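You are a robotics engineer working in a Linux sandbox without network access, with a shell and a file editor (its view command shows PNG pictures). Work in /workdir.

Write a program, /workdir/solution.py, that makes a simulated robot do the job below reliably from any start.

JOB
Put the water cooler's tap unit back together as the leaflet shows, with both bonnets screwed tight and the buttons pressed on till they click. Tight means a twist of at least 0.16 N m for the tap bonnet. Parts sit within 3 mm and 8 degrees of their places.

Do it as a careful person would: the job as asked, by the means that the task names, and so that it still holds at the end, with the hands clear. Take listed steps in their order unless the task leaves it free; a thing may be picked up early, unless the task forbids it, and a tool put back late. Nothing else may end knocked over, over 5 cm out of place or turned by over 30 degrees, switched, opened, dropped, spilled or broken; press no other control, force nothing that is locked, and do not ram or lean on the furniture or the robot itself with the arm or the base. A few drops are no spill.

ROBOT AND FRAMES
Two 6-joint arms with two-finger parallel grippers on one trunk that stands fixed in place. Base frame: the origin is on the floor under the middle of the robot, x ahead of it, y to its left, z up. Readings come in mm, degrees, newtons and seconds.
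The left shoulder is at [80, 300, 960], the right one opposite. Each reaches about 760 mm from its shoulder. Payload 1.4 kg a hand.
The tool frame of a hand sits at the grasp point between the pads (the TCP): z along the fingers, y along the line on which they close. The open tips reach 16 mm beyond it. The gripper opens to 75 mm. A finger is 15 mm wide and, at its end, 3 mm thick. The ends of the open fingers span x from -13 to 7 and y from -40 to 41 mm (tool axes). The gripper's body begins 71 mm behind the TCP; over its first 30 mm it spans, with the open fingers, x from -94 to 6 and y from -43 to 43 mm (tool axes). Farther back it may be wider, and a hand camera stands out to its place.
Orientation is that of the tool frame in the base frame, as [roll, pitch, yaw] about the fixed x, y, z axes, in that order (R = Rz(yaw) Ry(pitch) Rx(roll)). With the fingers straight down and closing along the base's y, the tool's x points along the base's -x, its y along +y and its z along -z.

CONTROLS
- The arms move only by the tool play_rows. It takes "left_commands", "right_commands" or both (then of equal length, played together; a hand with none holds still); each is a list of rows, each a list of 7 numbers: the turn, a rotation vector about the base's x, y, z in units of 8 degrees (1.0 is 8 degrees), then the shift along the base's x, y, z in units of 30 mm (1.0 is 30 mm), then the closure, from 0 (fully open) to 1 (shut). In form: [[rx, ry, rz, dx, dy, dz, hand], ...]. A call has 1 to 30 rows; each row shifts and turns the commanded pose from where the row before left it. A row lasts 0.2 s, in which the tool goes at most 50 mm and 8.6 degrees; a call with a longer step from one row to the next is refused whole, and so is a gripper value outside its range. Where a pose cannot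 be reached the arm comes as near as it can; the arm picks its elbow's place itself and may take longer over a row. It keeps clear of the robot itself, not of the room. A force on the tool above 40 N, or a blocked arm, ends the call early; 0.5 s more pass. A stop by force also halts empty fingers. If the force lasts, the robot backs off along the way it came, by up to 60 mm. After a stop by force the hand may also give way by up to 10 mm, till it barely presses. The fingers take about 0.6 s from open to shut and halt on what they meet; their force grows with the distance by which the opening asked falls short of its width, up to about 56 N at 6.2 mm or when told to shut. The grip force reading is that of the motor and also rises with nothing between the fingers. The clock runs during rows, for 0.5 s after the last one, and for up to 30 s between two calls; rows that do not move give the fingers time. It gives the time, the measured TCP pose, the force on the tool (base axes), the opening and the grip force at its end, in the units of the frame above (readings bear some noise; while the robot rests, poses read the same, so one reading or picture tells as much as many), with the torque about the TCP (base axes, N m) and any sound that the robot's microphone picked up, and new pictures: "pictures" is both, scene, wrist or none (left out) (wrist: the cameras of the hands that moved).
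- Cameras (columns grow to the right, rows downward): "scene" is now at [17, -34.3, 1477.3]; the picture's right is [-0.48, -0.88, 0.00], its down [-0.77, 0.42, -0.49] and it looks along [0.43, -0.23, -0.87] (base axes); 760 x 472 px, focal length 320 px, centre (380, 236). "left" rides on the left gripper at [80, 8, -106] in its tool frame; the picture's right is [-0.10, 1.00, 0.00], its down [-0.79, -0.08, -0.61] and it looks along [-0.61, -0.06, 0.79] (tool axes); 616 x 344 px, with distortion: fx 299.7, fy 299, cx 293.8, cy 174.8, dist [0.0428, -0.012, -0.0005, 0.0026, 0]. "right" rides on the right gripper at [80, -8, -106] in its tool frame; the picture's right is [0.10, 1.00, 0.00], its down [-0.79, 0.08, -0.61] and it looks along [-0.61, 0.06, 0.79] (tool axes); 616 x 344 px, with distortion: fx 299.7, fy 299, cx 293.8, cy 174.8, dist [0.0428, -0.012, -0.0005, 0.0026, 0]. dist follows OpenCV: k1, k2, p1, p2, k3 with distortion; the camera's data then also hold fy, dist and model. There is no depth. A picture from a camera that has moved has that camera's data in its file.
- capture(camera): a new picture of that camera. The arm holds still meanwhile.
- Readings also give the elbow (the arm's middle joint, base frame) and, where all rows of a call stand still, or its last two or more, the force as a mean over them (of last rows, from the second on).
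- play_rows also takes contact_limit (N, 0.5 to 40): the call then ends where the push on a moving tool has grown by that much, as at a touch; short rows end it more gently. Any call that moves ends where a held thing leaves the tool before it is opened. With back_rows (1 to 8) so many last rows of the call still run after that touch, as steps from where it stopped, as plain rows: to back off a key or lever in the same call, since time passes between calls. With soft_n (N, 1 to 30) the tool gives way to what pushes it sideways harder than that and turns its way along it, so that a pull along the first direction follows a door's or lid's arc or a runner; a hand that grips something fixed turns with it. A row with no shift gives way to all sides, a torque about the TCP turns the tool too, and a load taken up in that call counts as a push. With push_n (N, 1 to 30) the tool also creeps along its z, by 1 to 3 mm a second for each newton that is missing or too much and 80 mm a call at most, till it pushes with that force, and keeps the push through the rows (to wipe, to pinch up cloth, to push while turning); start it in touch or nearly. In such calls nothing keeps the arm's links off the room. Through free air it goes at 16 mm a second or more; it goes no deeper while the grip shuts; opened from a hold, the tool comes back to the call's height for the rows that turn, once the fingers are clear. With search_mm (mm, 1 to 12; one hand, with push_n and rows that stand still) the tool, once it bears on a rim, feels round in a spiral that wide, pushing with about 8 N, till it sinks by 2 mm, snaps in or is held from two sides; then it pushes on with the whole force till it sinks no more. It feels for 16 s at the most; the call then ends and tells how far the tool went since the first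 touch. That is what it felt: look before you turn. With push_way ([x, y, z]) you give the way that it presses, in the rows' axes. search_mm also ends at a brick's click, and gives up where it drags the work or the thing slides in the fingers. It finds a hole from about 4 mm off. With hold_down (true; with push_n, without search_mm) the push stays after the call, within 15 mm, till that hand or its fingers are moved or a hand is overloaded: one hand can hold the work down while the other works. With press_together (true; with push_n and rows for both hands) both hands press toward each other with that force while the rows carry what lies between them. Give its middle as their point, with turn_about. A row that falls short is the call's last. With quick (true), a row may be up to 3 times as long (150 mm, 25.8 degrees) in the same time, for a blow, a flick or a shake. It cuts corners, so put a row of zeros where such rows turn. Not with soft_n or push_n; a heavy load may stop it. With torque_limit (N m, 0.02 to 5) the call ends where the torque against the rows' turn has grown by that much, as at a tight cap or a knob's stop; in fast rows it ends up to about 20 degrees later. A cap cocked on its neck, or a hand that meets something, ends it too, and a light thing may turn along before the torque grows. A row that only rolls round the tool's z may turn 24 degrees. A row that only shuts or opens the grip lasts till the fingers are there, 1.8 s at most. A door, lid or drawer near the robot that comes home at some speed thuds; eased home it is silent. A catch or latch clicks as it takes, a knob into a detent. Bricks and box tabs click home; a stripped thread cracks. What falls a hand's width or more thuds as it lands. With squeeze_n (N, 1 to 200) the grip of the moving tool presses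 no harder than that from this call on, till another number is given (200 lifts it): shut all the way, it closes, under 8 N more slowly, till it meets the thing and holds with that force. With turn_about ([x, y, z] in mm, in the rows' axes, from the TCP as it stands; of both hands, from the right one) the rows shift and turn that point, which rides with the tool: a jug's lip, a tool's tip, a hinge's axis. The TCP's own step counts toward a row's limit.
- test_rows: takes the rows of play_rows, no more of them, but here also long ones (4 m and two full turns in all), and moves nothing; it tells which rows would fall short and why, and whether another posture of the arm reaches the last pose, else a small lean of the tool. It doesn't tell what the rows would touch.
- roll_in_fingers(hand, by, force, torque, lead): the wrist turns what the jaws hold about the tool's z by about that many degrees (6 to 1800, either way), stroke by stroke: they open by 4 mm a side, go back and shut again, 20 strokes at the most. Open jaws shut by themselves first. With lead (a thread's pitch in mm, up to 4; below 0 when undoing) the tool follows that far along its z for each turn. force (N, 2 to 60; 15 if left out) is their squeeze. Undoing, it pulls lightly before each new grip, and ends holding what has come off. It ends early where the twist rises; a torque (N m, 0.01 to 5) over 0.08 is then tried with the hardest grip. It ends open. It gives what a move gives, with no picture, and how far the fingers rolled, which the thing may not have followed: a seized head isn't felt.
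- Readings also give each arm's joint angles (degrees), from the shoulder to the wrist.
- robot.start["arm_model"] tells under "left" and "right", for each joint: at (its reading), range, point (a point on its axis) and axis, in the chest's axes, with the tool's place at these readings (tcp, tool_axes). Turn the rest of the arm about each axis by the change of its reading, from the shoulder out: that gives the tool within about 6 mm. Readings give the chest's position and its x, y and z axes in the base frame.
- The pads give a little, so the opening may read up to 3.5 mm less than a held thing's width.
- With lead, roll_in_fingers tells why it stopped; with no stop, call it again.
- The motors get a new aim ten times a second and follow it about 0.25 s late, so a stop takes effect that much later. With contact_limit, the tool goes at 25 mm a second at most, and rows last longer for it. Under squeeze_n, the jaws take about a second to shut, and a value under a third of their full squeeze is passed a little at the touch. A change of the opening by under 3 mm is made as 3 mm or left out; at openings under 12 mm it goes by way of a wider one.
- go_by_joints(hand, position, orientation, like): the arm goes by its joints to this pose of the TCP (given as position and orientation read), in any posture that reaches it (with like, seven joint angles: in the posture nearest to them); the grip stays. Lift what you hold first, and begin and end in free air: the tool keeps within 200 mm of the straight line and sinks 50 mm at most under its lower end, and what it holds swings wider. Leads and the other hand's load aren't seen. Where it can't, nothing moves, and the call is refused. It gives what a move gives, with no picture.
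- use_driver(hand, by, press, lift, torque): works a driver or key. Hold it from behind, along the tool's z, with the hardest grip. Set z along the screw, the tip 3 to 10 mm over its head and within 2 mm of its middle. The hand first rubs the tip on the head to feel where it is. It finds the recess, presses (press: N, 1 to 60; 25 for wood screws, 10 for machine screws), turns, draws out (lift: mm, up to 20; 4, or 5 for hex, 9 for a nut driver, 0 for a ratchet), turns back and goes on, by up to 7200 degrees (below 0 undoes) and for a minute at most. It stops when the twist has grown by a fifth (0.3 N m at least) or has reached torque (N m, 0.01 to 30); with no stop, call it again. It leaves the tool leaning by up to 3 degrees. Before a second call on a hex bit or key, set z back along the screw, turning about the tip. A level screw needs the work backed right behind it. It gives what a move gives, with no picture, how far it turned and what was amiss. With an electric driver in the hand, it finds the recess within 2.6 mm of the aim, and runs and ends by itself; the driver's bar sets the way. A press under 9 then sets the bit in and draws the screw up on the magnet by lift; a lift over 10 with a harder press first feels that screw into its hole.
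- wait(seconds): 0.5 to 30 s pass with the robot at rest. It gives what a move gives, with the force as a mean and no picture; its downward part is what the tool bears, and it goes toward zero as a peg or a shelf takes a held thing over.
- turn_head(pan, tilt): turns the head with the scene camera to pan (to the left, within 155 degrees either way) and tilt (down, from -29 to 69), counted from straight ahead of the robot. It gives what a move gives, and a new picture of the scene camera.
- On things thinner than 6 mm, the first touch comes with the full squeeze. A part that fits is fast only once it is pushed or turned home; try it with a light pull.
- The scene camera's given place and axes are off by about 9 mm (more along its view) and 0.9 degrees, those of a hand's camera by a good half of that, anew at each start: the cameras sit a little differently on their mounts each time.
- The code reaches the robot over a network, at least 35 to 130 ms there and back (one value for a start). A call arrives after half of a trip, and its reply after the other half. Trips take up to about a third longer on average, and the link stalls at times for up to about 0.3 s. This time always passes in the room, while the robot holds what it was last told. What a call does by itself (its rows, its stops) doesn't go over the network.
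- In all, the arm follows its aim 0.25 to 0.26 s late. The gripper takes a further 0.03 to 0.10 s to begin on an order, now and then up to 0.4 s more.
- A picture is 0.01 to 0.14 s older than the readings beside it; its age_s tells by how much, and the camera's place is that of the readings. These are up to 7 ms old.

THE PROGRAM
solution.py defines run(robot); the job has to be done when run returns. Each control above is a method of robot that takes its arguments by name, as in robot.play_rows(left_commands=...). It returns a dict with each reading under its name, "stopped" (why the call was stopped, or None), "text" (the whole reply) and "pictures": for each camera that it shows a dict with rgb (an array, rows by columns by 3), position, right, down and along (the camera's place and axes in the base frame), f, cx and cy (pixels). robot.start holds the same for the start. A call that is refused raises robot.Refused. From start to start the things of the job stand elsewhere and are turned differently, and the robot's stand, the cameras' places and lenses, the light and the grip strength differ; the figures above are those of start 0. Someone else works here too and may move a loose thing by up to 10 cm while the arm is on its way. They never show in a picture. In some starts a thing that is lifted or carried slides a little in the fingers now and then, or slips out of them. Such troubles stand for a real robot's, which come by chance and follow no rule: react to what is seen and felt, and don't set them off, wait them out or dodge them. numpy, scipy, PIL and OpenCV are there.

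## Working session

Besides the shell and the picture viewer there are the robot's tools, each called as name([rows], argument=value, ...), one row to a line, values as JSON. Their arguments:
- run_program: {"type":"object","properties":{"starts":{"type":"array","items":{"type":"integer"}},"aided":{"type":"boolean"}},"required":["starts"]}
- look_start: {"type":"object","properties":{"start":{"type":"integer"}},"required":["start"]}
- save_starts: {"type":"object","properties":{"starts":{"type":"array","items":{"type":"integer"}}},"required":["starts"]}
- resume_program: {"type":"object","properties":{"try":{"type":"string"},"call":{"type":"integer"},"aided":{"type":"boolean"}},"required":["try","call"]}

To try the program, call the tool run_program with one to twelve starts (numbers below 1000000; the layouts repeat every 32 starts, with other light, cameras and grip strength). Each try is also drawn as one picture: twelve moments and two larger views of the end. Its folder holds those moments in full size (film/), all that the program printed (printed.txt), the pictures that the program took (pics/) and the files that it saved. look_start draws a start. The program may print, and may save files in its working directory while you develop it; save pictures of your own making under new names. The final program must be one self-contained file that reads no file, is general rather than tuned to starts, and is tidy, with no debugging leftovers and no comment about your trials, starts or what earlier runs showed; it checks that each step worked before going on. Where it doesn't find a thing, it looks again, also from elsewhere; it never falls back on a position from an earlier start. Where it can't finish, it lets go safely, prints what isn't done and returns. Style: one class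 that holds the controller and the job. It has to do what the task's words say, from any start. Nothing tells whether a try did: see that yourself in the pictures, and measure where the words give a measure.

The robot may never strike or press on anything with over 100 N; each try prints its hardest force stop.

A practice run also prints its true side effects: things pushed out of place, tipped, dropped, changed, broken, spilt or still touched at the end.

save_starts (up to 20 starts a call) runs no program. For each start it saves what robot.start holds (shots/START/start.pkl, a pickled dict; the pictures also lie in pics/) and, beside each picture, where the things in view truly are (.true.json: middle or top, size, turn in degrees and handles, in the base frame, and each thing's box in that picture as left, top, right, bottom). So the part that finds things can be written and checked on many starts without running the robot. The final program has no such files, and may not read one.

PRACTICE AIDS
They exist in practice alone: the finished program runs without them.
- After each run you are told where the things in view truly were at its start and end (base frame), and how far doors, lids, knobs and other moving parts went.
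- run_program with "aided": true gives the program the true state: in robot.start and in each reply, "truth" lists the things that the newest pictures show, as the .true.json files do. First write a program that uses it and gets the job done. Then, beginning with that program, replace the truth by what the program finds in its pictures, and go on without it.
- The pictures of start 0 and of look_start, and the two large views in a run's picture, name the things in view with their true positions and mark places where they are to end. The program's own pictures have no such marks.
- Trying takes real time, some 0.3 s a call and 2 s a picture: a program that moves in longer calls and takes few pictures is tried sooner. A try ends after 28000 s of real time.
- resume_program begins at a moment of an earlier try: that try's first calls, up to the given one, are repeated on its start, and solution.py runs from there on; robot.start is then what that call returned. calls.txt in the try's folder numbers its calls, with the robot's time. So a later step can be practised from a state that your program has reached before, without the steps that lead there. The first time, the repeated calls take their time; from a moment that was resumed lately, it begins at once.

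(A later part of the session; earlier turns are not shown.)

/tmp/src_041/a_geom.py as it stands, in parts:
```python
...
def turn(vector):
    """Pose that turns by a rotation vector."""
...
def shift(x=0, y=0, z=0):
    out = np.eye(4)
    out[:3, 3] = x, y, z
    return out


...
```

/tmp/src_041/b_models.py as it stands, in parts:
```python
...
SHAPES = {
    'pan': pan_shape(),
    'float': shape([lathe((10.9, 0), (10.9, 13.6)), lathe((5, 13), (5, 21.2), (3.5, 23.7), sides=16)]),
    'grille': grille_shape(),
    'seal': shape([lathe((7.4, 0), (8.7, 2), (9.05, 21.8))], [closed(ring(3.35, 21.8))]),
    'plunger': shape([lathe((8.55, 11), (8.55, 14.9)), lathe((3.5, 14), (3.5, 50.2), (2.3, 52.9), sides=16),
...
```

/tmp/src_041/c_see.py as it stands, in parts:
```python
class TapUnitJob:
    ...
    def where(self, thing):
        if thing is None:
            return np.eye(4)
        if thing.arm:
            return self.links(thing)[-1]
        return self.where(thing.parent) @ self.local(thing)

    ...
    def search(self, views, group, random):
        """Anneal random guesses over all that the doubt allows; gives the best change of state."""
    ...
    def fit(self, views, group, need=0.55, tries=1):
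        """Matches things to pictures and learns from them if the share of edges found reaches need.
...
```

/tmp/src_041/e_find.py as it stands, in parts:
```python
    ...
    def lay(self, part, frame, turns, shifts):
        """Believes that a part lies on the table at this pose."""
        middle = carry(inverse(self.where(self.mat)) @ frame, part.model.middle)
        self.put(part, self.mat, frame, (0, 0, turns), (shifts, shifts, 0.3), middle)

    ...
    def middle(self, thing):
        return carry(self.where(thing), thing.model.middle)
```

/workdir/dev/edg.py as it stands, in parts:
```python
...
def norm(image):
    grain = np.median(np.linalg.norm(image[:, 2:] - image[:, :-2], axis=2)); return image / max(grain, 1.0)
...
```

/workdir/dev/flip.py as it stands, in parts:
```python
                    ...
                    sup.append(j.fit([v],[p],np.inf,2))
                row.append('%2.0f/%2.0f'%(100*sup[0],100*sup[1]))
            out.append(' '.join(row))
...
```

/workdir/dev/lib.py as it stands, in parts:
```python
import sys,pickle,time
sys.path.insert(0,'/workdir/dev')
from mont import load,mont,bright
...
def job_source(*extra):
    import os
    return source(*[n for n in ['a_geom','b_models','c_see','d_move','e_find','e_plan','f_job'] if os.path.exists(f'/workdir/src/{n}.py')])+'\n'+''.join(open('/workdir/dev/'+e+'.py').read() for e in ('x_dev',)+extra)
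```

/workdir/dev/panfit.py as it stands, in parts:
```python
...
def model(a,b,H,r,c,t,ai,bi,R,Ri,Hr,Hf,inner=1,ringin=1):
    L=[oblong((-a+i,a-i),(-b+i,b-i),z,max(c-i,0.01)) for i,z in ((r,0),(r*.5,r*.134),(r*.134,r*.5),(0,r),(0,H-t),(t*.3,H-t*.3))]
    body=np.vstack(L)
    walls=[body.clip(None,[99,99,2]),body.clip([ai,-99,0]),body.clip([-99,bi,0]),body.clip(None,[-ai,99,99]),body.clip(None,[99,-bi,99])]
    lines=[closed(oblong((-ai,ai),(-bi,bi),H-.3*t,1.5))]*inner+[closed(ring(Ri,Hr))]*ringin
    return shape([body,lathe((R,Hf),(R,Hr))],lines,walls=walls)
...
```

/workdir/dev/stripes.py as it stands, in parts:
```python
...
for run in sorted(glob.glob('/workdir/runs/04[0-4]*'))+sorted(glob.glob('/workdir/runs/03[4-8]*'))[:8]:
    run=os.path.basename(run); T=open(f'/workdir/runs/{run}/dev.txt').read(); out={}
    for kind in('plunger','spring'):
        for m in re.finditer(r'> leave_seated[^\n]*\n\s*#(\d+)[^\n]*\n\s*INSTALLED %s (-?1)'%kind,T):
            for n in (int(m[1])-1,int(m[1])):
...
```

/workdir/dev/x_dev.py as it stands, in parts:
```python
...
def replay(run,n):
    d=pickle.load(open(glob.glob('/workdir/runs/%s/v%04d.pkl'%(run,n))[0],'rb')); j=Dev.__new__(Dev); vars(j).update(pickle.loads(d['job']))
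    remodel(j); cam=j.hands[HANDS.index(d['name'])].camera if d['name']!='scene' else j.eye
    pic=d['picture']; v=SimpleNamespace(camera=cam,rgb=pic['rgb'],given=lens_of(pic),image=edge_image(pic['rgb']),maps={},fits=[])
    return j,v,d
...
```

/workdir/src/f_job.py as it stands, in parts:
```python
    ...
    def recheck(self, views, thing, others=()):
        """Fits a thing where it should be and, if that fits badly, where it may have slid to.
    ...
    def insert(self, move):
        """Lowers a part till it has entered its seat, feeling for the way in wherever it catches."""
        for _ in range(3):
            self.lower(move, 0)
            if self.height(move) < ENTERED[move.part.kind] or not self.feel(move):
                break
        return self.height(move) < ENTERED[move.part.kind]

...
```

```bash
cd /workdir && cat src/b_models.py
```

```text
# ---------------------------------------------------------------- models
# A thing's origin is the middle of its foot, z up. The unit's origin is under its pan's middle,
# x towards its back wall.

TAP_SPACING, TAP_TOP, PAN_PLAY = 52.1, 178.0, 0.9


def finger_shape(side):
    outer = np.array([[6.3, 0.6, 15.9], [7.3, 2.2, 12.4], [5.9, 7.7, -9.6], [6.5, 9.7, -17.6],
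                      [6.3, 16.3, -32.6], [6.3, 21, -43.6]])
    inner = np.array([[-2.2, 0, 15.6], [-7.4, 0, 12.4], [-20.7, 0.2, -2.6], [-34.7, 1.25, -17.6],
                      [-46.5, 2, -30.6], [-52, 2.6, -35.6]])
    cuts = np.stack([outer, inner, outer * [1, 0, 1] + inner * Y, inner + 2.5 * Y], axis=1)
    blanks = [np.vstack(cuts[:3]), np.vstack(cuts[2:]),
              np.vstack([cuts[5], block((-94, 6.5), (2, 25.5), (-71, -53))])]
    return shape([], [np.vstack([outer[::-1], inner]) * [1, side, 1]], [b * [1, side, 1] for b in blanks])


def unit_shape():
    solids = [soft_block((-48.3, 81.7), (-100, 100), (-20, 12.2), 3.3),
              soft_block((46, 80.2), (-95.3, 95.3), (0, 168.1), 6)]
    lines = [oblong((-29.8, 29.8), (-85.8, 85.8), 17.8), oblong((-33.9, 33.9), (-89.9, 89.9), 17.8)]
    blanks = []
    for side in (1, -1):
        blanks += [block((30.1 * side, 33.9 * side), (-89.9, 89.9), (12, 17.7)),
                   block((-33.9, 33.9), (86.1 * side, 89.9 * side), (12, 17.7))]
        tap = shift(y=side * TAP_SPACING)
        solids += [carry(tap, lathe((13, 151.9), (13.3, TAP_TOP))),
                   carry(tap, lathe((4.1, 131.9), (6.5, 153), sides=16))]
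        lines += [carry(tap, ring(9.3, TAP_TOP)), carry(tap, ring(13.1, 159))]
        blanks.append(carry(tap @ shift(z=160) @ turn(Y * np.pi / 2), lathe((6.5, 12), (6.5, 48), sides=8)))
    return shape(solids, [closed(line) for line in lines], blanks)


def pan_shape():
    walls = [block((-28.3, 28.3), (-84.3, 84.3), (0, 2))]
    for side in (1, -1):
        walls += [block((26.7 * side, 29 * side), (-83.3, 83.3), (0.6, 23.5)),
                  block((-27.3, 27.3), (82.7 * side, 85 * side), (0.6, 23.5))]
    return shape([soft_block((-29, 29), (-85, 85), (0, 24), 0.9, 2.8), lathe((13.1, 3), (13.1, 6.8))],
                 [closed(ring(11.7, 6.8))], walls=walls)


def grille_shape():
    slots = [oblong((-18.9, 18.9), (side * (18 + 9 * k) - 1.85, side * (18 + 9 * k) + 1.85), 9)
             for k in range(7) for side in (1, -1)]
    lines = [closed(line) for line in [ring(6, 9), oblong((-29.1, 29.1), (-85.2, 85.2), 9, 5.3), *slots]]
    return shape([], lines, [block((-29, 29), (-85, 85), (5, 9), 5.3), block((-25.3, 25.3), (-81.3, 81.3), (0, 5))])


FINGERS = [finger_shape(side) for side in (1, -1)]
PALM = shape([block((-94, 6), (-37, 37), (-91, -66)), block((-87, -1), (-43, 43), (-91, -71)),
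              block((-93, -70), (-15, 15), (-109, -91)), lathe((28, -150), (28, -91), sides=12) - 44 * X])
STALK = shape([block((-17, 72), (-12, 12), (-126, -115)),
               np.array([[x, y, z] for x, z in ((80, -103), (98, -118), (85, -134), (67, -120)) for y in (-21, 21)], float)])
UNIT = unit_shape()
MAT = shape([], [closed(oblong((-223.5, 91.5), (-380, 380), 0))])
SHAPES = {
    'pan': pan_shape(),
    'float': shape([lathe((10.9, 0), (10.9, 13.6)), lathe((5, 13), (5, 21.2), (3.5, 23.7), sides=16)]),
    'grille': grille_shape(),
    'seal': shape([lathe((7.4, 0), (8.7, 2), (9.05, 21.8))], [closed(ring(3.35, 21.8))]),
    'plunger': shape([lathe((8.55, 11), (8.55, 14.9)), lathe((3.5, 14), (3.5, 50.2), (2.3, 52.9), sides=16),
                      lathe((1.9, 0), (2.9, 2.6), (2.9, 12), sides=16)]),
    'spring': shape([lathe((5.8, -0.2), (6.35, 1), (6.35, 16), (5.5, 17.3))]),
    'bonnet': shape([lathe((17.3, 0), (17.3, 41.7), (14.7, 46), sides=32)],
                    [closed(ring(14.4, 0)), closed(ring(4.2, 46))]),
    'button': shape([lathe((12.85, 0), (12.8, 13.1), (11.25, 15), (5, 16.7))]),
}

# Balls that cover the arm up to the gripper: joint, centre in that joint's frame, radius.
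ARM_BALLS = np.array([[1, 0, 0, z, 48] for z in range(0, 265, 44)]
                     + [[2, -min(z, 60), 0, z, 40] for z in range(35, 246, 35)]
                     + [[3, -50, 0, 35, 38], [3, -55, 0, 74, 42], [4, 0, 0, -5, 42], [4, 0, 0, 30, 30]], float)
MOUNT_PLATE = shape([block((-200, 161), (-403, 403), (800, 864))])
PLATE_ROOM = bounds(np.eye(4), block((-200, 172), (-405, 405), (798, 864)))
HEAD_POST = block((-60, 60), (-45, 45), (860, 1500))
TABLE_TOP = block((-260, 400), (-1500, 1500), (-60, 0))
# Kept clear, in the mat's frame: the wall, the leaflet and its stand, the next workplaces.
SURROUNDINGS = [(np.eye(4), block((285, 400), (-1500, 1500), (0, 900))),
                (np.eye(4), block((99, 300), (-223, 223), (0, 100))),
                (shift(100, 0, 100) @ turn(Y * 35 * DEG), block((0, 120), (-213, 213), (0, 330))),
                (np.eye(4), block((-110, 60), (455, 1200), (0, 205))),
                (np.eye(4), block((-260, 300), (440, 1200), (0, 15))),
                (np.eye(4), block((-260, 58), (-1200, -447), (0, 135))),
                (np.eye(4), block((90, 300), (-1200, -490), (0, 400)))]
# Sockets, pegs and rails that belong to the mat.
SURROUNDINGS += [(shift(26, y), lathe((8, 0), (8, 12))) for y in (-235, 235)]
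SURROUNDINGS += [(shift(-52, y), lathe((4, 0), (4, 6))) for y in (-166, 166)]
SURROUNDINGS += [(shift(0, y), block((-200, -117), (-4, 4), (0, 10))) for y in (-55, -156)]


def arm_balls(frames):
    joints = frames[ARM_BALLS[:, 0].astype(int)]
    return np.einsum('nab,nb->na', joints[:, :3, :3], ARM_BALLS[:, 1:4]) + joints[:, :3, 3]


# The joints read wrong by about this much, but such that the tool's place is right in one posture.
JOINT_ERROR = np.array([0.6, 1.0, 0.7, 3.5, 2.5, 2.5]) * DEG
TRUED_POSTURE = np.array([0, 20, 85, 75, 0, 0]) * DEG
HAND_MASS_CENTRE = np.array([-44, 0, -110])
FLEX = np.array([0, 0, 0, 0.007, 0.007, 0.007]) * DEG
DRIFT = np.array([0.12, 0.12, 0.12, 0.25, 0.3, 0.25]) * DEG
STIFFNESS = np.array([80, 80, 80, 10, 10, 10]) * 1000.0
FRICTION = np.array([0.22, 0.55, 0.45, 0.36, 0.3, 0.3]) * DEG
# How far each joint moves the hand per radian, and the room that a way should leave, or else may.
ARM_SWEEP = np.array([750, 750, 500, 250, 200, 320])
ROOMS = (22, 11, 5)
# Free play to either side, which the arm's weight takes up in all but the first joint.
BACKLASH = np.array([0.135, 0.03, 0, 0, 0, 0]) * DEG


def grasp(spot, lean, width, spin=0.0, depth=11.0, merit=0.0):
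    """Tool pose in a part's frame, leant by lean degrees, with the fingers reaching down to spot."""
    frame = tool_axes(spin * DEG, lean * DEG) @ shift(z=-depth)
    frame[:3, 3] += np.array(spot) - Z * carry(frame, FINGERS[0].pieces[0].corners)[:, 2].min()
    return SimpleNamespace(hold=frame, width=width, lean=lean, merit=merit)


def round_grasps(low, width, leans, best):
    return [grasp((0, 0, low), lean, width, merit=-abs(lean - best) / 10) for lean in leans]


def crosswise_grasps(height, width, beyond, leans):
    """Grasps of a lying round part at a height on its axis, with the fingertips so far beyond that axis."""
    grasps = []
    for lean in leans:
        frame, way = tool_axes(0, lean * DEG) @ shift(z=-11), np.sign(lean)
        corners = carry(frame, FINGERS[0].pieces[0].corners)
        depths = way * corners[:, 0]
        level = corners[depths > depths.max() - 2, 2].mean()
        grasps.append(SimpleNamespace(hold=shift(way * (beyond - depths.max()), 0, height - level / 2) @ frame,
                                      width=width, lean=lean, merit=-4))
    return grasps


def endwise_grasps(length, depths):
    """Grasps of a lying part by its two ends."""
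    return [SimpleNamespace(hold=shift(z=length / 2) @ turn(X * side * np.pi / 2) @ shift(z=-depth), width=length, lean=0,
                            merit=-depth / 2) for side in (1, -1) for depth in depths]


FROM_TOP, FROM_FOOT = (35, 50, 65, 90, -50, -70, -90), (115, 140, -105, -120, -135, -147)
LEANS = (-20, 0, 15, 25, 35, 42, 48, 53)
SIDE_LEANS = (-52, -45, -35, -20, 0, 20, 35, 45, 52)
GRASPS = {
    'pan': [grasp((x, 83.8, 12), lean, 2.3) for x, leans in ((-12, SIDE_LEANS[3:6]), (-4, SIDE_LEANS[4:])) for lean in leans]
    + [grasp((-27.8, y, 12), lean, 2.3, 90) for y in (-61, -40, 0, 40) for lean in SIDE_LEANS[2 + (y > -50):]]
    + [grasp((-27.8, 63, 12), lean, 2.3, 90) for lean in SIDE_LEANS[4:8]],
    'float': round_grasps(14.5, 10, LEANS, 50) + crosswise_grasps(8, 21.8, 7, FROM_TOP + FROM_FOOT),
    'grille': [grasp((0, y, 5.9), lean, 58, 90) for y in (0, 30, 55, 73) for lean in SIDE_LEANS],
    'seal': round_grasps(14.5, 18, LEANS, 40) + crosswise_grasps(18, 18, 6, FROM_TOP)
    + crosswise_grasps(6, 17.6, 6, FROM_FOOT) + endwise_grasps(21.8, (12,)),
    'plunger': round_grasps(32, 7, LEANS + (65,), 40) + crosswise_grasps(34, 7, 4, FROM_TOP + FROM_FOOT[:2])
    + crosswise_grasps(13, 17.1, 6.5, FROM_FOOT[2:]),
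    'spring': round_grasps(6, 12.7, LEANS, 40) + crosswise_grasps(10, 12.7, 4.8, FROM_TOP + FROM_FOOT)
    + endwise_grasps(17.4, (14,)),
    'bonnet': [grasp((0, 0, 18), lean, 34.6, depth=7, merit=-abs(lean - 70) / 20)
               for lean in (*range(40, 141, 10), *range(-140, -39, 10))] + endwise_grasps(46, (8, 15))
    + crosswise_grasps(12, 34.6, 9, FROM_FOOT[2:]),
    'button': round_grasps(3, 25.6, LEANS, 40) + round_grasps(7, 25.6, (56,), 20) + crosswise_grasps(8, 25.6, 7, FROM_TOP)
    + crosswise_grasps(4, 25.6, 7, FROM_FOOT) + endwise_grasps(16.7, (10,)),
}
# Height of each part's foot in the unit, and how far it sinks from first touch to there.
SEATS = {'pan': (12.2, 6), 'float': (16.2, 3), 'grille': (31, 6), 'seal': (166, 12), 'plunger': (177, 11),
         'spring': (192, 38), 'bonnet': (169, 62), 'button': (221.3, 9)}
PAD = np.array([0, 0, 11.0])
TILTS = {'pan': (10, 14, 18, 23), 'float': (9, 13, 17), 'grille': (10, 14, 18, 23)}
BANKS = {'float': 10, 'grille': 3.5, 'seal': 10, 'plunger': 8, 'spring': 10, 'bonnet': 8, 'button': 12}
SQUEEZE = {'pan': 200, 'float': 20, 'grille': 200, 'seal': 20, 'plunger': 25, 'spring': 12, 'bonnet': 200, 'button': 200}


def resting(kind, tilt, lift=0.0):
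    """Pose of a part that lies over the origin with its axis tilted by so many degrees."""
    frame = turn(Y * tilt * DEG) @ shift(*-SHAPES[kind].middle)
    return shift(z=lift - carry(frame, SHAPES[kind].corners)[:, 2].min()) @ frame


# How the parts are laid out, then how else they can come to lie.
RESTS = {'pan': [resting('pan', 0)],
         'float': [resting('float', tilt) for tilt in (0, 90, 125)],
         'grille': [resting('grille', 0, 10), resting('grille', 0)],
         'seal': [resting('seal', tilt) for tilt in (0, 90, 180)],
         'plunger': [resting('plunger', tilt) for tilt in (0, 98)],
         'spring': [resting('spring', tilt) for tilt in (0, 90)],
         'bonnet': [resting('bonnet', tilt) for tilt in (90, 0, 180)],
         'button': [resting('button', tilt) for tilt in (0, 90, 180)]}
# Colours as logarithms against the mat's (brightness, red, blue), and how far the hues may stray.
COLOURS = {'pan': (-1.12, 0.37, -0.15, 0.13), 'grille': (0.28, 0.36, -0.18, 0.13), 'bonnet': (-0.88, 0.33, -0.14, 0.13),
           'float': (-0.66, 1.6, -0.95, 0.3), 'seal': (-0.74, 0.97, -1.33, 0.28), 'blue button': (-0.24, -0.1, 0.58, 0.2),
           'grey button': (0.24, 0.35, -0.16, 0.11), 'plunger': (0.18, 0.38, -0.32, 0.14), 'spring': (-0.18, 0.26, -0.11, 0.14)}
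PARTS = ('blue button', 'seal', 'seal', 'float', 'grille', 'pan', 'bonnet', 'bonnet', 'plunger', 'plunger',
         'grey button', 'spring', 'spring')
TABLE_EDGE = -238.0
CELL = 2.0
CHART = np.dstack(np.broadcast_arrays(*np.mgrid[-270:270:CELL, -500:500:CELL], 14.0))


def chart_cell(point):
    return tuple(((point - CHART[0, 0])[:2] / CELL).astype(int).clip(0, np.array(CHART.shape[:2]) - 1))


# The leaflet's steps: the part and its tap (1 is cold, on the left; 0 is the drip tray).
STEPS = [('pan', 0), ('float', 0), ('grille', 0), *product(('seal', 'plunger', 'spring', 'bonnet'), (1, -1)),
         ('blue button', 1), ('grey button', -1)]
GUIDES = {'float': 'pan', 'grille': 'pan', 'spring': 'plunger', 'bonnet': 'plunger', 'button': 'plunger'}
SURVEY_SPOTS = [(-150, 120), (-140, 330), (80, 300), (20, 170)]
SPARE_SPOTS = [(-60, 0), (-200, 0), (-200, 250), (-60, 400), (-60, 250), (150, 330), (40, 130)]
GAP = 5.0
STROKE_OPENING = 48.0
DRAG_OPENING = 44.0
DRAG_LEANS = (0, 20, 35, 45, 52, 55, 58, 61)


def seat(kind, side):
    """A part's final pose in the unit's frame."""
    return shift(0, side * TAP_SPACING, SEATS[kind][0])


# Pushes that bring a part home (N); how far above its seat it may be let go; how far off it may then sit.
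TUCKS = {'pan': 1.7, 'float': 0.7, 'grille': 1.4}
ENTRIES = {'pan': (3, 3, 0), 'float': (0.8, 0, -1.7), 'grille': (0.9, 2.6, 1.2)}
PRESSES = {'seal': (6, 10), 'plunger': (6,), 'bonnet': (4,), 'button': (7, 11, 14, 17)}
ENTERED = {'pan': 2.8, 'float': 1.6, 'grille': 3, 'seal': 10.6, 'plunger': 8, 'spring': 3, 'bonnet': 5.6, 'button': 4}
FEELS = [(0, 0), (-1.5, 0), (0, 1.3), (1.5, 0), (0, -1.3), (-3, 0), (-1.5, 1.8), (1.5, 1.8), (3, 0), (1.5, -1.8), (-1.5, -1.8), (0, 0)]
HOME = {'pan': (3.5, 2), 'float': (2, 1.6), 'grille': (4, 3), 'seal': (3, 4), 'plunger': (3, 4), 'spring': (6, 6), 'bonnet': (7.7, 4)}
SITS = {'pan': (2.8, 1.8, 3), 'float': (2.8, 1.6, 6), 'grille': (2.8, 1.8, 3), 'seal': (3, 3, 12), 'plunger': (3, 3, 8),
        'spring': (4, 4, 15), 'button': (3, 3, 9)}
```

```bash
cd /workdir && cat src/e_plan.py; cat dev/x_dev.py dev/x_e4.py dev/x_run.py; cat dev/ed.py
```

```text
    # ------------------------------------------------------------ choosing grasps

    def rate_pose(self, hand, frame, opening, obstacles):
        """How much room and reach a tool pose leaves; None where it has too little."""
        joints = backward(self.base(hand), frame)
        spare = self.spare(hand, joints, frame)
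        if spare < 2:
            return None
        points = self.hand_points(opening)
        tips = points[:, 3] == 0
        tip = self.clearance(hand, joints, points[tips], obstacles, 4) + self.leeway / 3
        body = self.clearance(hand, joints, points[~tips], obstacles, 14) + self.leeway if tip > 0.5 else 0
        if body < 1:
            return None
        strain = 1.5 * joints[4] ** 2 + 0.5 * joints[5] ** 2 + np.interp(joints[2] / DEG, (24, 38, 55, 142, 160), (11, 2, 0, 0, 9))
        failed = sum(np.abs(frame - tried)[:3, :3].max() < 0.2 and np.linalg.norm(frame - tried) < 25 for tried in self.setbacks)
        blind = hidden(MOUNT_PLATE.walls, carry(frame, hand.mount[:3, 3]), carry(frame, [PAD]), 3)[0]
        return tip + 2 * np.sqrt(body) + 1.5 * np.sqrt(min(spare, 16)) - strain - 4 * (failed + blind)

    def rate_poses(self, hand, frames, opening, obstacles):
        """The ratings of several poses, or None if one of them won't do."""
        ratings = []
        for frame in frames:
            ratings.append(self.rate_pose(hand, frame, opening, obstacles))
            if ratings[-1] is None:
                return None
        return ratings

    @staticmethod
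    def backed_off(tool, distance):
        """A tool pose drawn back between straight up and along the fingers."""
        return shift(*distance * unit(Z - tool[:3, 2])) @ tool

    def best_spin(self, hand, poses, hold, opening, rise, obstacles, twist=0):
        """Best of a part's poses for a grasp, with room to come, go and twist: its rating and that pose."""
        rated = [(self.rate_pose(hand, frame @ hold, opening, obstacles), frame) for frame in poses if (frame @ hold)[2, 2] < 0.2]
        for rating, frame in sorted((entry for entry in rated if entry[0] is not None), key=lambda entry: -entry[0]):
            tool = frame @ hold
            steps = shift(z=rise) @ tool, self.backed_off(tool, 20), self.backed_off(tool, 50), frame @ turn(-Z * twist) @ hold
            ratings = self.rate_poses(hand, steps, opening, obstacles)
            if ratings:
                return min(rating, ratings[0] + 1), frame
        return None

    def equal_poses(self, part, frame):
        step = 180 if part.model.radius > 50 else 5 if self.leeway else 10
        return [frame @ turn(Z * spin * DEG) for spin in range(0, 360, step)]

    def ways_to_take(self, part, frame, bank=0):
        """Rating and spun pose by hand and grasp, for a part that lies at frame.

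        With bank, the hand may come tipped sideways; the part rights itself between the closing pads.
        """
        ways = {}
        for hand in self.hands:
            obstacles = self.obstacles(hand, [part])
            for number, grasp in enumerate(GRASPS[part.kind]):
                poses = self.equal_poses(part, frame)
                for spun, angle in product(poses, (bank, -bank) if bank else ()):
                    pad, axis = carry(spun @ grasp.hold, PAD), unit(np.cross((spun @ grasp.hold)[:3, 1], Z))
                    poses.append(shift(*pad) @ turn(axis * angle * DEG) @ shift(*-pad) @ spun)
                best = self.best_spin(hand, poses, grasp.hold, grasp.width + 2 * self.gap(), 15, obstacles)
                if best:
                    ways[hand.name, number] = best
        return ways

    def gap(self):
        return GAP - self.leeway / 3

    def ways_to_seat(self, part, side):
        """The same for its seat. What goes under the taps may be brought with its far side raised."""
        ways, home = {}, self.where(self.unit) @ seat(part.kind, side)
        edge, rise = part.model.corners[part.model.corners[:, 2] < 1, 0].max(), SEATS[part.kind][1] + 5
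        for hand in self.hands:
            obstacles = self.obstacles(hand, [part])
            for tilt in TILTS.get(part.kind, (0,)):
                frame = home @ shift(-edge) @ turn(-Y * tilt * DEG) @ shift(edge)
                for number, grasp in enumerate(GRASPS[part.kind]):
                    best = self.best_spin(hand, self.equal_poses(part, frame), grasp.hold, grasp.width + 6, rise, obstacles,
                                          20 * DEG * (part.kind == 'bonnet'))
                    if best and tilt and self.body_room(hand, best[1] @ grasp.hold, grasp.width + 6, obstacles) < 8:
                        continue
                    if best and best[0] - tilt / 4 > ways.get((hand.name, number), (-99,))[0]:
                        ways[hand.name, number] = best[0] - tilt / 4, best[1]
        return ways

    def body_room(self, hand, frame, opening, obstacles):
        points = self.hand_points(opening)
        return self.clearance(hand, backward(self.base(hand), frame), points[points[:, 3] > 0], obstacles, 14)

    def best_move(self, part, sources, targets, side=None):
        """The carry that suits both ends best, or None. It ends at a seat, or with no side on the mat."""
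        moves = []
        for name, number in sorted(sources.keys() & targets.keys()):
            (first, source), (last, target) = sources[name, number], targets[name, number]
            grasp = GRASPS[part.kind][number]
            moves.append(SimpleNamespace(
                part=part, hand=self.hands[HANDS.index(name)], grasp=grasp, number=number, side=side, guide=None,
                spin=inverse(self.where(part)) @ source, aside=np.eye(4), toe=np.zeros(3), end=0, pull=None,
                target=inverse(self.where(self.mat if side is None else self.unit)) @ target,
                rating=min(first, last) + 0.2 * (first + last) + grasp.merit))
        return max(moves, key=lambda move: move.rating, default=None)

    def free_rests(self, part):
        """Poses in which a part can be laid down on the mat, clear of everything else: a few far apart, then more."""
        mat, long = self.where(self.mat), part.model.radius > 50
        obstacles = np.array([PLATE_ROOM] + [bounds(self.where(thing), piece.corners) for thing in self.things
                                             if thing.known and thing is not part for piece in thing.model.pieces])
        grid = np.array([[x, y, 8] for x in range(-180, 20, 20) for y in range(-340, 341, 20)], float)
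        room = np.minimum(distances(obstacles, carry(mat, grid)).min(0), part.model.radius + 60)
        if part.home is not None:
            yield mat @ part.home
        for spacing, count, offset in ((130, 4, 0), (35, 30 * long, 20)):
            merit = room - 0.08 * np.linalg.norm(carry(mat, grid)[:, :2] - [400, 0], axis=1)
            for _ in range(count):
                spot = grid[merit.argmax()]
                merit[np.linalg.norm(grid - spot, axis=1) < spacing] = -np.inf
                for rest in RESTS[part.kind]:
                    for yaw in range(offset, 180 if long else 360, 45 if long or abs(rest[2, 2]) < 0.9 else 360):
                        frame = mat @ shift(*spot[:2]) @ turn(Z * yaw * DEG) @ rest
                        points = carry(frame, self.skins[part.kind])
                        if points[:, 2].min() < TABLE + 3 and distances(obstacles, points).min() > 12:
                            yield frame

    def plan_stop(self, hand):
        """A carry that lays down what a hand holds, or None."""
        part, held = hand.held, {(hand.name, hand.move.number): (20, np.eye(4))}
        for self.leeway, frame in product((0, 3), self.free_rests(part)):
            stop = self.best_move(part, held, self.ways_to_take(part, frame))
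            if stop:
                return stop
        return None

    def plan_detour(self, part, sources, targets):
        """First carry of a way to the seat over one or two stops on the mat, or None."""
        stops, options = [], []
        for frame in self.free_rests(part):
            ways = self.ways_to_take(part, frame)
            first, last = self.best_move(part, sources, ways), self.best_move(part, ways, targets)
            stops.append((first, ways, last))
            if first and last:
                options.append((min(first.rating, last.rating), first))
            if len(options) > 5 or options and options[-1][0] > 17 - len(stops) / 6:
                break
        if not options:
            for (first, ways, _), (_, others, last) in product(stops, stops):
                between = first and last and self.best_move(part, ways, others)
                if between:
                    options.append((min(first.rating, between.rating, last.rating), first))
        return max(options, key=lambda option: option[0], default=(0, None))[1]

    def ways_to_hook(self, part, pull):
        """Poses that put one fingertip just over a part's rear edge, from where it can sink and pull."""
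        frame, way = self.where(part), unit(pull)
        surface, middle = carry(frame, self.skins[part.kind]), carry(frame, part.model.middle)
        edge = np.r_[(middle + 0.8 * way * ((surface - middle) @ way).min())[:2], surface[:, 2].max()]
        sink = shift(z=-0.15 * np.ptp(surface[:, 2]))
        for hand in self.hands:
            obstacles = self.obstacles(hand, [part])
            for lean, swing, roll, side in product(DRAG_LEANS, range(-45, 46, 5), (-10, 0, 10), (1, -1)):
                axes = tool_axes(azimuth(edge - hand.shoulder) + swing * DEG, lean * DEG, roll * DEG)
                corners = carry(axes, FINGERS[side < 0].pieces[0].corners + side * DRAG_OPENING / 2 * Y)
                tool = pose(axes, edge - corners[corners[:, 2] < corners[:, 2].min() + 0.5].mean(0))
                steps = [shift(*share * pull) @ sink @ tool for share in (0, 0.3, 0.6, 1)] + [self.backed_off(tool, 50)]
                rating = abs(way @ axes[:3, 1]) < 0.6 and self.rate_poses(hand, steps, DRAG_OPENING, obstacles)
                if rating:
                    yield SimpleNamespace(part=part, hand=hand, pull=pull, sink=sink, rating=min(rating),
                                          hold=inverse(frame) @ shift(z=2) @ tool, tip=carry(inverse(tool), edge))

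    def plan_drag(self, part):
        """A way to draw a hemmed-in or far part into the open, or None."""
        frame, things, options = self.where(part), self.obstacles(self.hands[0], [part])[1:], []
        surface = carry(frame, self.skins[part.kind])
        for length, way in product((40, 75), ring(1, 0, 12)):
            room = [distances(things, surface + step * way).min() for step in range(0, length + 1, 5)]
            if min(room) > min(room[0] - 1.5, 4) and room[-1] > 12:
                ratings = [rating for rating, _ in self.ways_to_take(part, shift(*length * way) @ frame).values()]
                options.append((np.mean(sorted(ratings + [0] * 3)[-3:]) - length / 20, length * way))
        for merit, pull in sorted(options, key=lambda option: -option[0]):
            drag = merit > 8 and max(self.ways_to_hook(part, pull), key=lambda drag: drag.rating, default=None)
            if drag:
                return drag
        return None

    def plan(self, parts, side):
        """The next carry towards getting one of these parts onto its seat. Failing that a drag, or a tight carry."""
        bank, options = BANKS.get(parts[0].kind, 0), []
        for self.leeway, bank, penalty in ((0, 0, 0), (0, bank, 2), (3, bank, 7)):
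            targets = self.ways_to_seat(parts[0], side)
            sources = [self.ways_to_take(part, self.where(part), bank) for part in parts]
            moves = [self.best_move(part, ways, targets, side) for part, ways in zip(parts, sources)]
            move = max(filter(None, moves), key=lambda move: move.rating, default=None)
            for part, ways in zip(parts, sources):
                move = move or (ways and self.plan_detour(part, ways, targets))
            if move:
                options.append((move.rating - penalty, self.leeway, move))
                if move.rating > 9:
                    break
            for part, ways in zip(parts, sources):
                hemmed = not options or max((rating for rating, _ in ways.values()), default=0) < 9
                drag = penalty and hemmed and part.parent is self.mat and part.drags < 4 and self.plan_drag(part)
                if drag:
                    return drag
        for part in parts:
            part.known = bool(options) or part.parent is self.unit
        self.insist(options, f'found no way to grasp the {parts[0].name} and seat it')
        _, self.leeway, move = max(options, key=lambda option: option[0])
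        return move

    def plan_strokes(self, part):
        """Hand, grasp and range of spins with which an upright bonnet can be turned farthest."""
        frame, spins, options = shift(*self.where(part)[:3, 3]), np.arange(-120, 121, 5) * DEG, []
        for hand in self.hands:
            obstacles = self.obstacles(hand, [part])
            for grasp in (grasp for grasp in GRASPS[part.kind] if 50 <= grasp.lean <= 80):
                tools = [frame @ turn(Z * spin) @ grasp.hold for spin in spins]
                ratings = np.array([self.rate_pose(hand, tool, STROKE_OPENING, obstacles) or 0 for tool in tools])
                for low, count in product(range(len(spins)), range(4, 19, 2)):
                    span = ratings[low:low + count + 1]
                    if len(span) > count and span.min() > 8:
                        options.append((count + span.min() + grasp.merit, hand, grasp, spins[low + count], spins[low]))
        self.insist(options, 'found no room to turn the bonnet')
        return max(options, key=lambda option: option[0])[1:]
import pickle,time,os,sys,traceback,glob
np.set_printoptions(precision=1,suppress=True,linewidth=220,legacy='1.25')
NAMES={'drip pan':'pan','drip float':'float','drip grille':'grille','tap seal':'seal','tap plunger':'plunger','tap spring':'spring','tap bonnet':'bonnet','blue tap button':'blue','grey tap button':'grey','cooler tap unit':'unit'}
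KEEP=False; LOG=[None]; DEPTH=[0]; SIX=np.array([57.3,57.3,57.3,1,1,1])
def log(*a):
    if LOG[0] is None: LOG[0]=open('dev.txt','w')
    print(' '*DEPTH[0],*a,file=LOG[0],flush=True)
class Wrap:
    def __init__(s,robot,n=0): s.r=robot; s.start=robot.start; s.Refused=robot.Refused; s.n=n; s.truth=list(robot.start.get('truth',[])); s.log=[]; s.lags=[]; s.last=robot.start; s.seen={}
    def __getattr__(s,k):
        f=getattr(s.r,k)
        def g(**a):
            try: r=f(**a)
            except s.Refused as e: log('REFUSED',k,e); raise
            s.n+=1
            if s.n>4200: raise TimeoutError('too many calls')
            if r.get('truth') and r.get('pictures'):
                s.truth=r['truth']
            if 'time_s' in r: s.last=r
            s.log.append((s.n,k,a,{q:v for q,v in r.items() if q not in('pictures','arm_model')}))
            odd=[l for l in r.get('text','').split('\n') if l and not l.startswith(('left','right','time_s','chest','head pan','taken','truth','stops so far'))]
            if odd and k not in('capture','turn_head'): log('!#%d'%s.n,' | '.join(odd)[:200])
            return r
        return g
def truth_frame(t):
    k=NAMES[t['name']]; c=np.array(t['centre'],float); yaw=t.get('yaw',0)*DEG
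    if k=='unit': return shift(*c[:2],740)@turn(Z*(yaw+np.pi/2))@shift(-16.5)
    if k=='bonnet' and abs(t.get('tilt',0))>45: return shift(*c)@turn(Z*yaw)@turn(-Y*np.pi/2)@shift(z=-23)
    return shift(c[0],c[1],t['foot_top_z'][0])@turn(Z*(yaw+np.pi/2)*(k in('pan','grille')))
class Dev(TapUnitJob):
    shots=None; note=''
    def open_view(s,name,picture):
        v=super().open_view(name,picture); v.fits=[]; v.n=s.robot.n; v.note=s.note
        if s.shots is None: s.shots=[]
        s.flush(); s.shots.append(v)
        if KEEP: pickle.dump(dict(name=name,picture=picture,job=s.freeze(),truth=s.robot.truth,note=s.note),open('v%04d.pkl'%v.n,'wb'))
        return v
    def flush(s,keep=1):
        if not keep: pickle.dump(s.robot.log,open('log.pkl','wb')); pickle.dump(s.robot.lags,open('lags.pkl','wb'))
        while s.shots and len(s.shots)>keep:
            v=s.shots.pop(0); g=235/max(60,np.percentile(v.rgb[::4,::4],99))
            im=cv2.resize(cv2.convertScaleAbs(v.rgb,alpha=float(g)),None,fx=2,fy=2,interpolation=cv2.INTER_CUBIC)
            for pixels,normals,offsets,left,strength,ok in {f[-1][:4]:f for f in sorted(v.fits,key=lambda f:float(f[-1].split(':')[1]))}.values():
                for u,l,st in zip((((pixels+normals*(offsets-left)[:,None]+.5)*2-.5)*8).astype(int).tolist(),left,strength):
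                    cv2.circle(im,u,7,(0,255,0) if abs(l)<.8 and st>1.6 else (255,0,255) if st>1.6 else (255,160,0),-1,cv2.LINE_AA,3)
            if v.camera.name!='scene': im=np.ascontiguousarray(im[::-1,::-1])
            cv2.putText(im,'%d %s %s %s'%(v.n,v.camera.name,v.note,' '.join(f[-1] for f in v.fits))[:110],(6,24),0,.7,(255,255,0),2)
            cv2.imwrite('o%04d.jpg'%v.n,im[...,::-1],[1,85])
    def report_fit(s,views,group,traces,owners,pixels,normals,offsets,left,strength,support):
        for view in views:
            k=np.array([t[0] is view for t in traces])[owners]
            if k.any(): view.fits.append((pixels[k],normals[k],offsets[k],left[k],strength[k],'%s:%.2f'%(group[0].name[:4],min(.99,np.mean((abs(left[k])<.8)&(strength[k]>1.6))))))
    def freeze(s):
        return pickle.dumps({k:v for k,v in vars(s).items() if k not in('robot','shots','reply')})
    def checkpoint(s,tag):
        open('ck_%s.pkl'%tag,'wb').write(pickle.dumps((s.robot.n,s.freeze()))); log('CHECKPOINT',tag,'call',s.robot.n,'t',s.robot.last.get('time_s'),'cpu %.0f'%time.process_time())
    def sd(s,thing,rel=None,at=(0,0,0)):
        J=s.twists(thing)-s.twists(rel); p=carry(s.where(thing),at); J=np.vstack([J[:3]/DEG,J[3:]-skew(p)@J[:3]]); return np.sqrt(np.diag(J@s.doubt@J.T).clip(0))
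    def true_of(s,p):
        c=carry(s.where(p),p.model.middle); T=[t for t in s.robot.truth if NAMES.get(t['name'])==p.name.split()[0]]
        if not T: return ''
        t=min(T,key=lambda t:np.linalg.norm(t['centre']-c)); U=[t for t in s.robot.truth if t['name']=='cooler tap unit']; u=(s.where(s.unit)-truth_frame(U[0]))[:3,3] if U and np.linalg.norm((c-s.where(s.unit)[:3,3])[:2])<80 else 0
        return 'd%s t%s'%(c-t['centre']-u,t.get('tilt'))
    def state_of(s,p):
        F=inverse(s.where(s.unit))@s.where(p); return '%s@%s %s ax%s y%.1f %s'%(p.name,p.parent.name,F[:3,3],F[:2,2]/DEG,azimuth(F[:3,0])/DEG,s.true_of(p))
    def study(s,part,hands,guide=None):
        r=super().study(part,hands,guide); V=s.shots[-len(hands):]
        log('#%d'%V[-1].n,' '.join(v.camera.name[0].upper()+' '+' '.join(f[-1][:2]+f[-1][-2:] for f in v.fits if f[-1][:4]!='fing') for v in V),'' if r else 'UNSEEN',s.state_of(part)); return r
    def force(s,h): r=s.reply; return 'F%s T%s op %.1f'%(np.array(r[h.name+'_force']),np.array2string(np.array(r[h.name+'_torque']),precision=2),h.opening)
    def settle(s,hand,goal,about=(0,0,0),allowed=(1,1,1.5,.7,.7,1),tries=8,**o):
        n=s.robot.n; DEPTH[0]+=100; r=super().settle(hand,goal,about,allowed,tries,**o); DEPTH[0]-=100
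        if s.robot.n>n: log('settle',s.robot.n-n,s.miss(hand,goal,about)*SIX,'' if r else 'FAIL')
        return r
    def follow(s,hand,path,learn=True,lead=0,**o):
        P=np.array([s.true_joints(hand),*path]); way=np.tanh(np.diff(P,axis=0)[-1]/(.03*DEG))*(np.ptp(P,axis=0)>.1*DEG); sag,fr,q0=hand.sag.copy(),hand.friction.copy(),hand.joints.copy()
        r=super().follow(hand,path,learn,lead,**o)
        s.robot.lags.append(dict(n=s.robot.n,hand=hand.name,way=way,learn=learn,done=r,span=np.ptp(P,axis=0),sag=sag,fr=fr,q0=q0,q=hand.joints.copy(),aim=backward(hand.shoulder,hand.command),err=P[-1]-s.true_joints(hand)))
        return r
    def nudge(s,hand,goal,about,allowed,**o):
        r=super().nudge(hand,goal,about,allowed,**o)
        if DEPTH[0]<100: log('nudge #%d'%s.robot.n,s.miss(hand,goal,about)*SIX,'h %.1f'%s.height(hand.move) if hand.held else '',s.force(hand))
        return r
    def press(s,hand,force,point,**o):
        r=super().press(hand,force,point,**o)
        if hand.held: log('press',force,'h %.1f'%s.height(hand.move),s.force(hand),s.sounds)
        return r
    def twist(s,hand,part,angle,step,limit):
        n=len(s.robot.log); r=super().twist(hand,part,angle,step,limit); q=s.robot.log[-2][3]; U=s.local(s.unit)
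        log('twist #%d %.0f of %.0f'%(s.robot.n,r[0]/DEG,angle/DEG),r[1],q[hand.name+'_force'],q[hand.name+'_torque'],'unit',U[:2,3],'%.1f'%(azimuth(U[:3,0])/DEG)); return r
    def find_way(s,hand,goal,wanted):
        t=time.process_time(); r=super().find_way(hand,goal,wanted)
        if not r or wanted<20 or time.process_time()-t>3: log('travel',hand.name,wanted,len(r) if r else 'NONE',s.links(hand,goal)[-1,:3,3],'%.0fs'%(time.process_time()-t))
        return r
    def locate(s,views,part,rests):
        r=super().locate(views,part,rests); log('locate',len(views),part.name,[(round(m,1),carry(f,part.model.middle).round().tolist()) for m,f in r]); return r
    def plan(s,parts,side):
        t=time.process_time(); m=super().plan(parts,side)
        if m.pull is not None: log('PLAN drag',m.part.name,m.hand.name,m.pull,'rating %.1f'%m.rating,(s.where(m.part)@m.hold)[:3,2],m.tip,'%.0fs'%(time.process_time()-t)); return m
        T=m.target
        log('PLAN',m.part.name,m.side,m.hand.name,'grasp',m.number,'lean',m.grasp.lean,'rating %.1f'%m.rating,'to',T[:3,3],T[:3,2],'%.0fs'%(time.process_time()-t)); return m
    def plan_strokes(s,part):
        r=super().plan_strokes(part); log('STROKES',r[0].name,r[1].lean,r[2]/DEG,r[3]/DEG); return r
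    def insist(s,c,trouble):
        if not c: log('TROUBLE #%d'%s.robot.n,trouble)
        super().insist(c,trouble)
    def install(s,name,side):
        s.note=name; s.checkpoint('%s%d'%(name.split()[0],side)); r=super().install(name,side); log('INSTALLED' if r else 'FAILED',name,side); return r
def traced(name):
    base=getattr(TapUnitJob,name)
    def f(s,*a,**k):
        log('>',name,'#%d'%s.robot.n); DEPTH[0]+=1
        try: return base(s,*a,**k)
        finally: DEPTH[0]-=1
    setattr(Dev,name,f)
def _home(s,move):
    part=move.part; r=TapUnitJob.is_home(s,move); c=s.low_edge(move).T
    log('HOME' if r else 'NOTHOME',part.kind,'behind',c[0],'above',c[1],s.state_of(move.guide) if move.guide else ''); return r
Dev.is_home=_home
def _confirm(s,view,part,frame,rests):
    r=TapUnitJob.confirm(s,view,part,frame,rests); log('confirm',r,sorted([f[-1][-4:] for f in view.fits if f[-1][:4]==part.name[:4]])[::-1][:6],s.state_of(part)); return r
Dev.confirm=_confirm
for _n in ('drag','slot_in','feel','tuck','take','mate','lay_down','leave_seated','start_thread','screw','hunt','calibrate','search_seat','search_tray'): traced(_n)
def remodel(j):
    for t in j.things:
        if t.name=='body': t.model=STALK if t.model.corners[:,0].max()>50 else PALM
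        elif t.name=='plate': t.model=MOUNT_PLATE
        elif t.name=='unit': t.model=UNIT
        elif hasattr(t,'kind'): t.model=SHAPES[t.kind]; t.misses=getattr(t,'misses',[])
def thaw(robot,run,tag):
    n,b=pickle.loads(open(glob.glob('/workdir/runs/%s/ck_%s.pkl'%(run,tag))[0],'rb').read()); j=Dev.__new__(Dev); j.robot=Wrap(robot,n); vars(j).update(pickle.loads(b))
    j.reply=robot.start; remodel(j); j.random=np.random.default_rng(1)
    return j
def replay(run,n):
    d=pickle.load(open(glob.glob('/workdir/runs/%s/v%04d.pkl'%(run,n))[0],'rb')); j=Dev.__new__(Dev); vars(j).update(pickle.loads(d['job']))
    remodel(j); cam=j.hands[HANDS.index(d['name'])].camera if d['name']!='scene' else j.eye
    pic=d['picture']; v=SimpleNamespace(camera=cam,rgb=pic['rgb'],given=lens_of(pic),image=edge_image(pic['rgb']),maps={},fits=[])
    return j,v,d
def guarded(j,f):
    try: f()
    except Exception: traceback.print_exc(file=sys.stdout); log(traceback.format_exc())
    j.flush(0); print('calls',j.robot.n,'cpu %.0f'%time.process_time())
KEEP=True
class Drop(Dev):
    armed=False; drops=(); step=None
    def install(s,name,side):
        s.step=(name,side); return super().install(name,side)
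    def go(s,hand,joints,rooms=ROOMS):
        s.armed=bool(hand.held) and s.step in s.drops
        return super().go(hand,joints,rooms)
    def follow(s,hand,path,learn=True,lead=0,**o):
        if not s.armed: return super().follow(hand,path,learn,lead,**o)
        s.armed=False; s.drops.remove(s.step); k=min(len(path),int(s.dice.integers(2,16)))
        super().follow(hand,path[:k]); log('DROP',s.step,k,'of',len(path),s.where(hand.held)[:3,3]-s.where(s.unit)[:3,3])
        s.set_opening(hand,hand.opening+14); s.robot.wait(seconds=1); s.set_opening(hand,0); s.let_up(hand); return False
def run(robot):
    j=Drop(Wrap(robot)); j.dice=np.random.default_rng(int(robot.start['pictures']['scene']['rgb'].sum()))
    j.drops=[STEPS[i] for i in j.dice.choice(len(STEPS),4,replace=False)]; log('drops',j.drops)
    def go():
        for st in STEPS: j.install(*st)
        j.assemble([])
    guarded(j,go)
KEEP=True
def run(robot):
    j=Dev(Wrap(robot)); guarded(j,j.run)
def sub(f,a,b,n=1):
    p='/workdir/'+(f if '/' in f else 'src/'+f)+'.py'; s=open(p).read()
    assert s.count(a)>=1,('NOT FOUND',f,a[:70]); assert n==0 or s.count(a)==n,('COUNT',s.count(a),f,a[:70])
    open(p,'w').write(s.replace(a,b))
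def method(f,name,text):
    """replace whole method (or insert before method `name` if text defines another one too)"""
    import re
    p='/workdir/'+(f if '/' in f else 'src/'+f)+'.py'; s=open(p).read()
    m=re.search(r'(    @staticmethod\n)?    def %s\(.*?(?=\n\n    def |\n\n    @|\n\n    # ---|\Z)'%name,s,re.S); assert m,name
    open(p,'w').write(s[:m.start()]+text.strip('\n')+('\n' if m.end()==len(s) else '')+s[m.end():])
```

```bash
cd /workdir && export OMP_NUM_THREADS=1 OPENBLAS_NUM_THREADS=1; nproc; cat > dev/flip2.py <<'EOF'
import sys,re; sys.path.insert(0,'/workdir/dev')
from lib import *
exec(job_source())
np.set_printoptions(precision=2)
def flipped(j,p): return j.where(p)@shift(*p.model.middle)@turn(Y*np.pi)@shift(*-p.model.middle)
for run in sorted(glob.glob('/workdir/runs/'+sys.argv[1]+'*')):
    run=os.path.basename(run); T=open(f'/workdir/runs/{run}/dev.txt').read().split('\n'); out=[]
    for i,l in enumerate(T):
        g=re.search(r'PLAN (seal|blue button|grey button|bonnet)',T[i-1])
        if re.search(r'> take',l) and g:
            row=[]; name=g[1]
            for m in T[i+1:i+14]:
                if '> ' in m or 'TROUB' in m or len(row)==2: break
                g=re.match(r'\s*#(\d+)',m)
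                if not g: continue
                j,v,d=replay(run,int(g[1])); p=[q for q in j.parts if q.name==name]
                h=v.camera.parent; p=min(p,key=lambda q:np.linalg.norm(j.middle(q)-j.where(h)[:3,3])+1e3*(not q.known))
                if p.parent is not j.mat: break
                j.recheck([v],j.unit,[j.mat]); st,db,fr=j.state.copy(),j.doubt.copy(),p.frame; sup=[]; up=j.where(p)[2,2]
                for F in (j.where(p),flipped(j,p)):
                    j.state,j.doubt=st.copy(),db.copy()
                    j.lay(p,F,3,1.5)
                    sup.append(j.fit([v],[p],np.inf,2))
                row.append('%2.0f/%2.0f'%(100*sup[0],100*sup[1]))
            if row: out.append(name[:2]+'%+.0f '%up+' '.join(row))
    if out: print(run[:3]+run[9:],' | '.join(out[:12]),flush=True)
EOF
python3 - <<'EOF'
import sys; sys.path.insert(0,'dev')
from lib import *
exec(job_source())
for k in SHAPES: print(k,SHAPES[k].middle,SHAPES[k].corners[:,2].min(),SHAPES[k].corners[:,2].max())
EOF
(timeout 500 python3 dev/flip2.py 044 > /tmp/f1.txt &  timeout 500 python3 dev/flip2.py 042 > /tmp/f2.txt & timeout 500 python3 dev/flip2.py 04[01] > /tmp/f3.txt & timeout 500 python3 dev/flip2.py 03[89] > /tmp/f4.txt; wait); cat /tmp/f[1-4].txt
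```

```text
1
pan [ 0.  0. 12.] 0.0 24.0
float [ 0.   0.  11.8] 0.0 23.7
grille [0.  0.  4.5] 0.0 9.0
seal [ 0.   0.  10.9] 0.0 21.8
plunger [ 0.   0.  26.4] 0.0 52.9
spring [0.  0.  8.6] -0.2 17.3
bonnet [ 0.  0. 23.] 0.0 46.0
button [0.  0.  8.3] 0.0 16.7
04427 se+1 88/59 92/65 | se+1 91/70 90/61 | bo+0 88/99 77/92 | bo+0 88/100 73/88 | bo+0 92/66 88/50 | bo+0 91/54 89/51 | bo+0 100/88 100/85 | bo+0 91/91 75/81 | bo+0 80/88 66/82 | bo+0 87/88 88/98 | bo+0 65/94 66/98 | bo+0 66/93 54/92
04430 se+1 93/63 89/67 | se+1 94/66 93/70 | se+0 93/87 98/87 | se+0 76/73 72/73 | bo+0 87/70 75/60 | bo+0 75/61 77/61 | bl+1 100/79 94/61 | bl+1 100/72 92/57 | gr+1 100/58 83/59
04451 se+1 94/64 93/63 | se+1 93/63 92/66 | bo+0 100/84 83/74 | bo+0 98/88 85/72 | bo+0 99/86 87/73
04454 se+1 91/64 90/61 | se+1 92/60  8/ 5 | se+1  7/ 7 | se+1 94/67 96/74 | se+1 90/49 91/64 | se+0 90/71 84/70 | se+0 80/75 79/73 | bo+0 91/71 77/64 | bo+0 93/81 99/84 | bl+1 82/72 86/32 | bl+1 92/68 97/60 | gr+1 95/62 88/56
04461 se+1 94/64 94/65 | se+1 89/65 88/66 | bo+0 73/57 84/46 | bo+0 82/66 72/66 | bo+0 100/88 82/73 | bo+0 100/68 83/73 | bl+1 100/73 92/64 | bl-1 80/100 85/100 | bl+0 81/98 76/97 | bl+0 72/94 78/100 | bl+0 65/96 75/98 | bl+0 47/98
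042100 se+1 93/67 98/66 | se+1 89/64 97/64 | bo+0 76/55 86/57 | bo+0 85/63 87/53
04249 se+1 94/65 95/64 | se+1 90/70 92/65 | bo+0 76/65 89/58 | bo+0 78/64 60/44 | bo+0 100/80 87/59 | bo+0 100/84 90/70 | bl+1 100/84 100/53 | gr+1 89/55 90/47
04250 se+1 93/67 96/65 | se+1 90/72 90/69 | se+1 91/60 93/69 | bo+0 77/62 91/52 | bo+0 83/52 85/50 | bo+0 75/60 78/58 | bl+1 94/66 97/55 | gr+1 100/76 94/69
04255 se+1 91/58 97/67 | se+1 83/59 -100/-100 | bo+0 94/73 77/71 | bo+0 100/90 100/86 | bo+0 70/60 78/54 | bl+1 98/75 98/65 | gr+1 90/56 87/51 | gr-1 78/70 85/75 | gr+0 78/81 79/83
04256 se+1 92/69 93/72 | se+1 93/67 94/64 | bo+0 100/88 89/84 | bo+0 96/81 78/71 | bl+1 88/60 89/75 | gr+1 98/80 100/54
04019 se+1 91/63 22/17 | se+1 12/17 | se+1 94/62 90/59 | se+1 91/62 93/66 | se+0 98/86 97/85 | se+0 87/84 86/86 | bo+0 100/88 99/73 | bo+0 94/84 97/66 | bl+1  6/34 | bl+1 96/71 100/64 | gr+1 96/71 95/63
04021 se+1 94/65 92/66 | se+1 93/63 96/70 | bo+0 72/62 65/49 | bo+0 73/50 72/42 | bo+0 77/65 68/58 | bl+1 100/71 77/53 | gr+1 94/64 73/56
04022 se+1 94/62 93/62 | se+1 96/60 95/60 | bo+0 88/67 83/67 | bo+0 97/85 86/63 | bl+1 81/62 85/51 | gr+1 92/47 88/47
03812 se+1 94/62 94/68 | se+1 91/64 89/76 | bo+0 100/88 86/82 | bo+0 98/84 97/85 | bo+0 73/53 81/48 | bl+1 96/76 98/65 | gr+1 94/87 98/73
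03814 se+1 93/63 96/68 | se+1 92/64 21/30 | se+1 19/23 | se+1 92/63 88/73 | bo+0 100/83 94/83 | bo+0 91/54 94/58 | bo+0 87/77 76/56 | bl+1 91/66 89/56 | gr+1 100/59 92/57
03816 se+1 92/60 93/66 | se+1 88/66 90/67 | bo+0 66/63  7/ 9 | bo+0  6/ 4 | bo+0 80/48 86/42 | bo+0 64/56 74/49 | bo+0 91/51 92/51 | bo+0 82/51 88/42 | bl+1 98/75 92/54 | bl+1 100/69 100/59 | gr+1 100/72 97/60
03820 se+1 88/65 87/70 | se+1 92/80 82/76 | se+1 87/69 92/67 | bo+0 100/89 83/69 | bo+0 74/65 83/52 | bl+1 88/66 84/45 | gr+1 100/68 100/65
```

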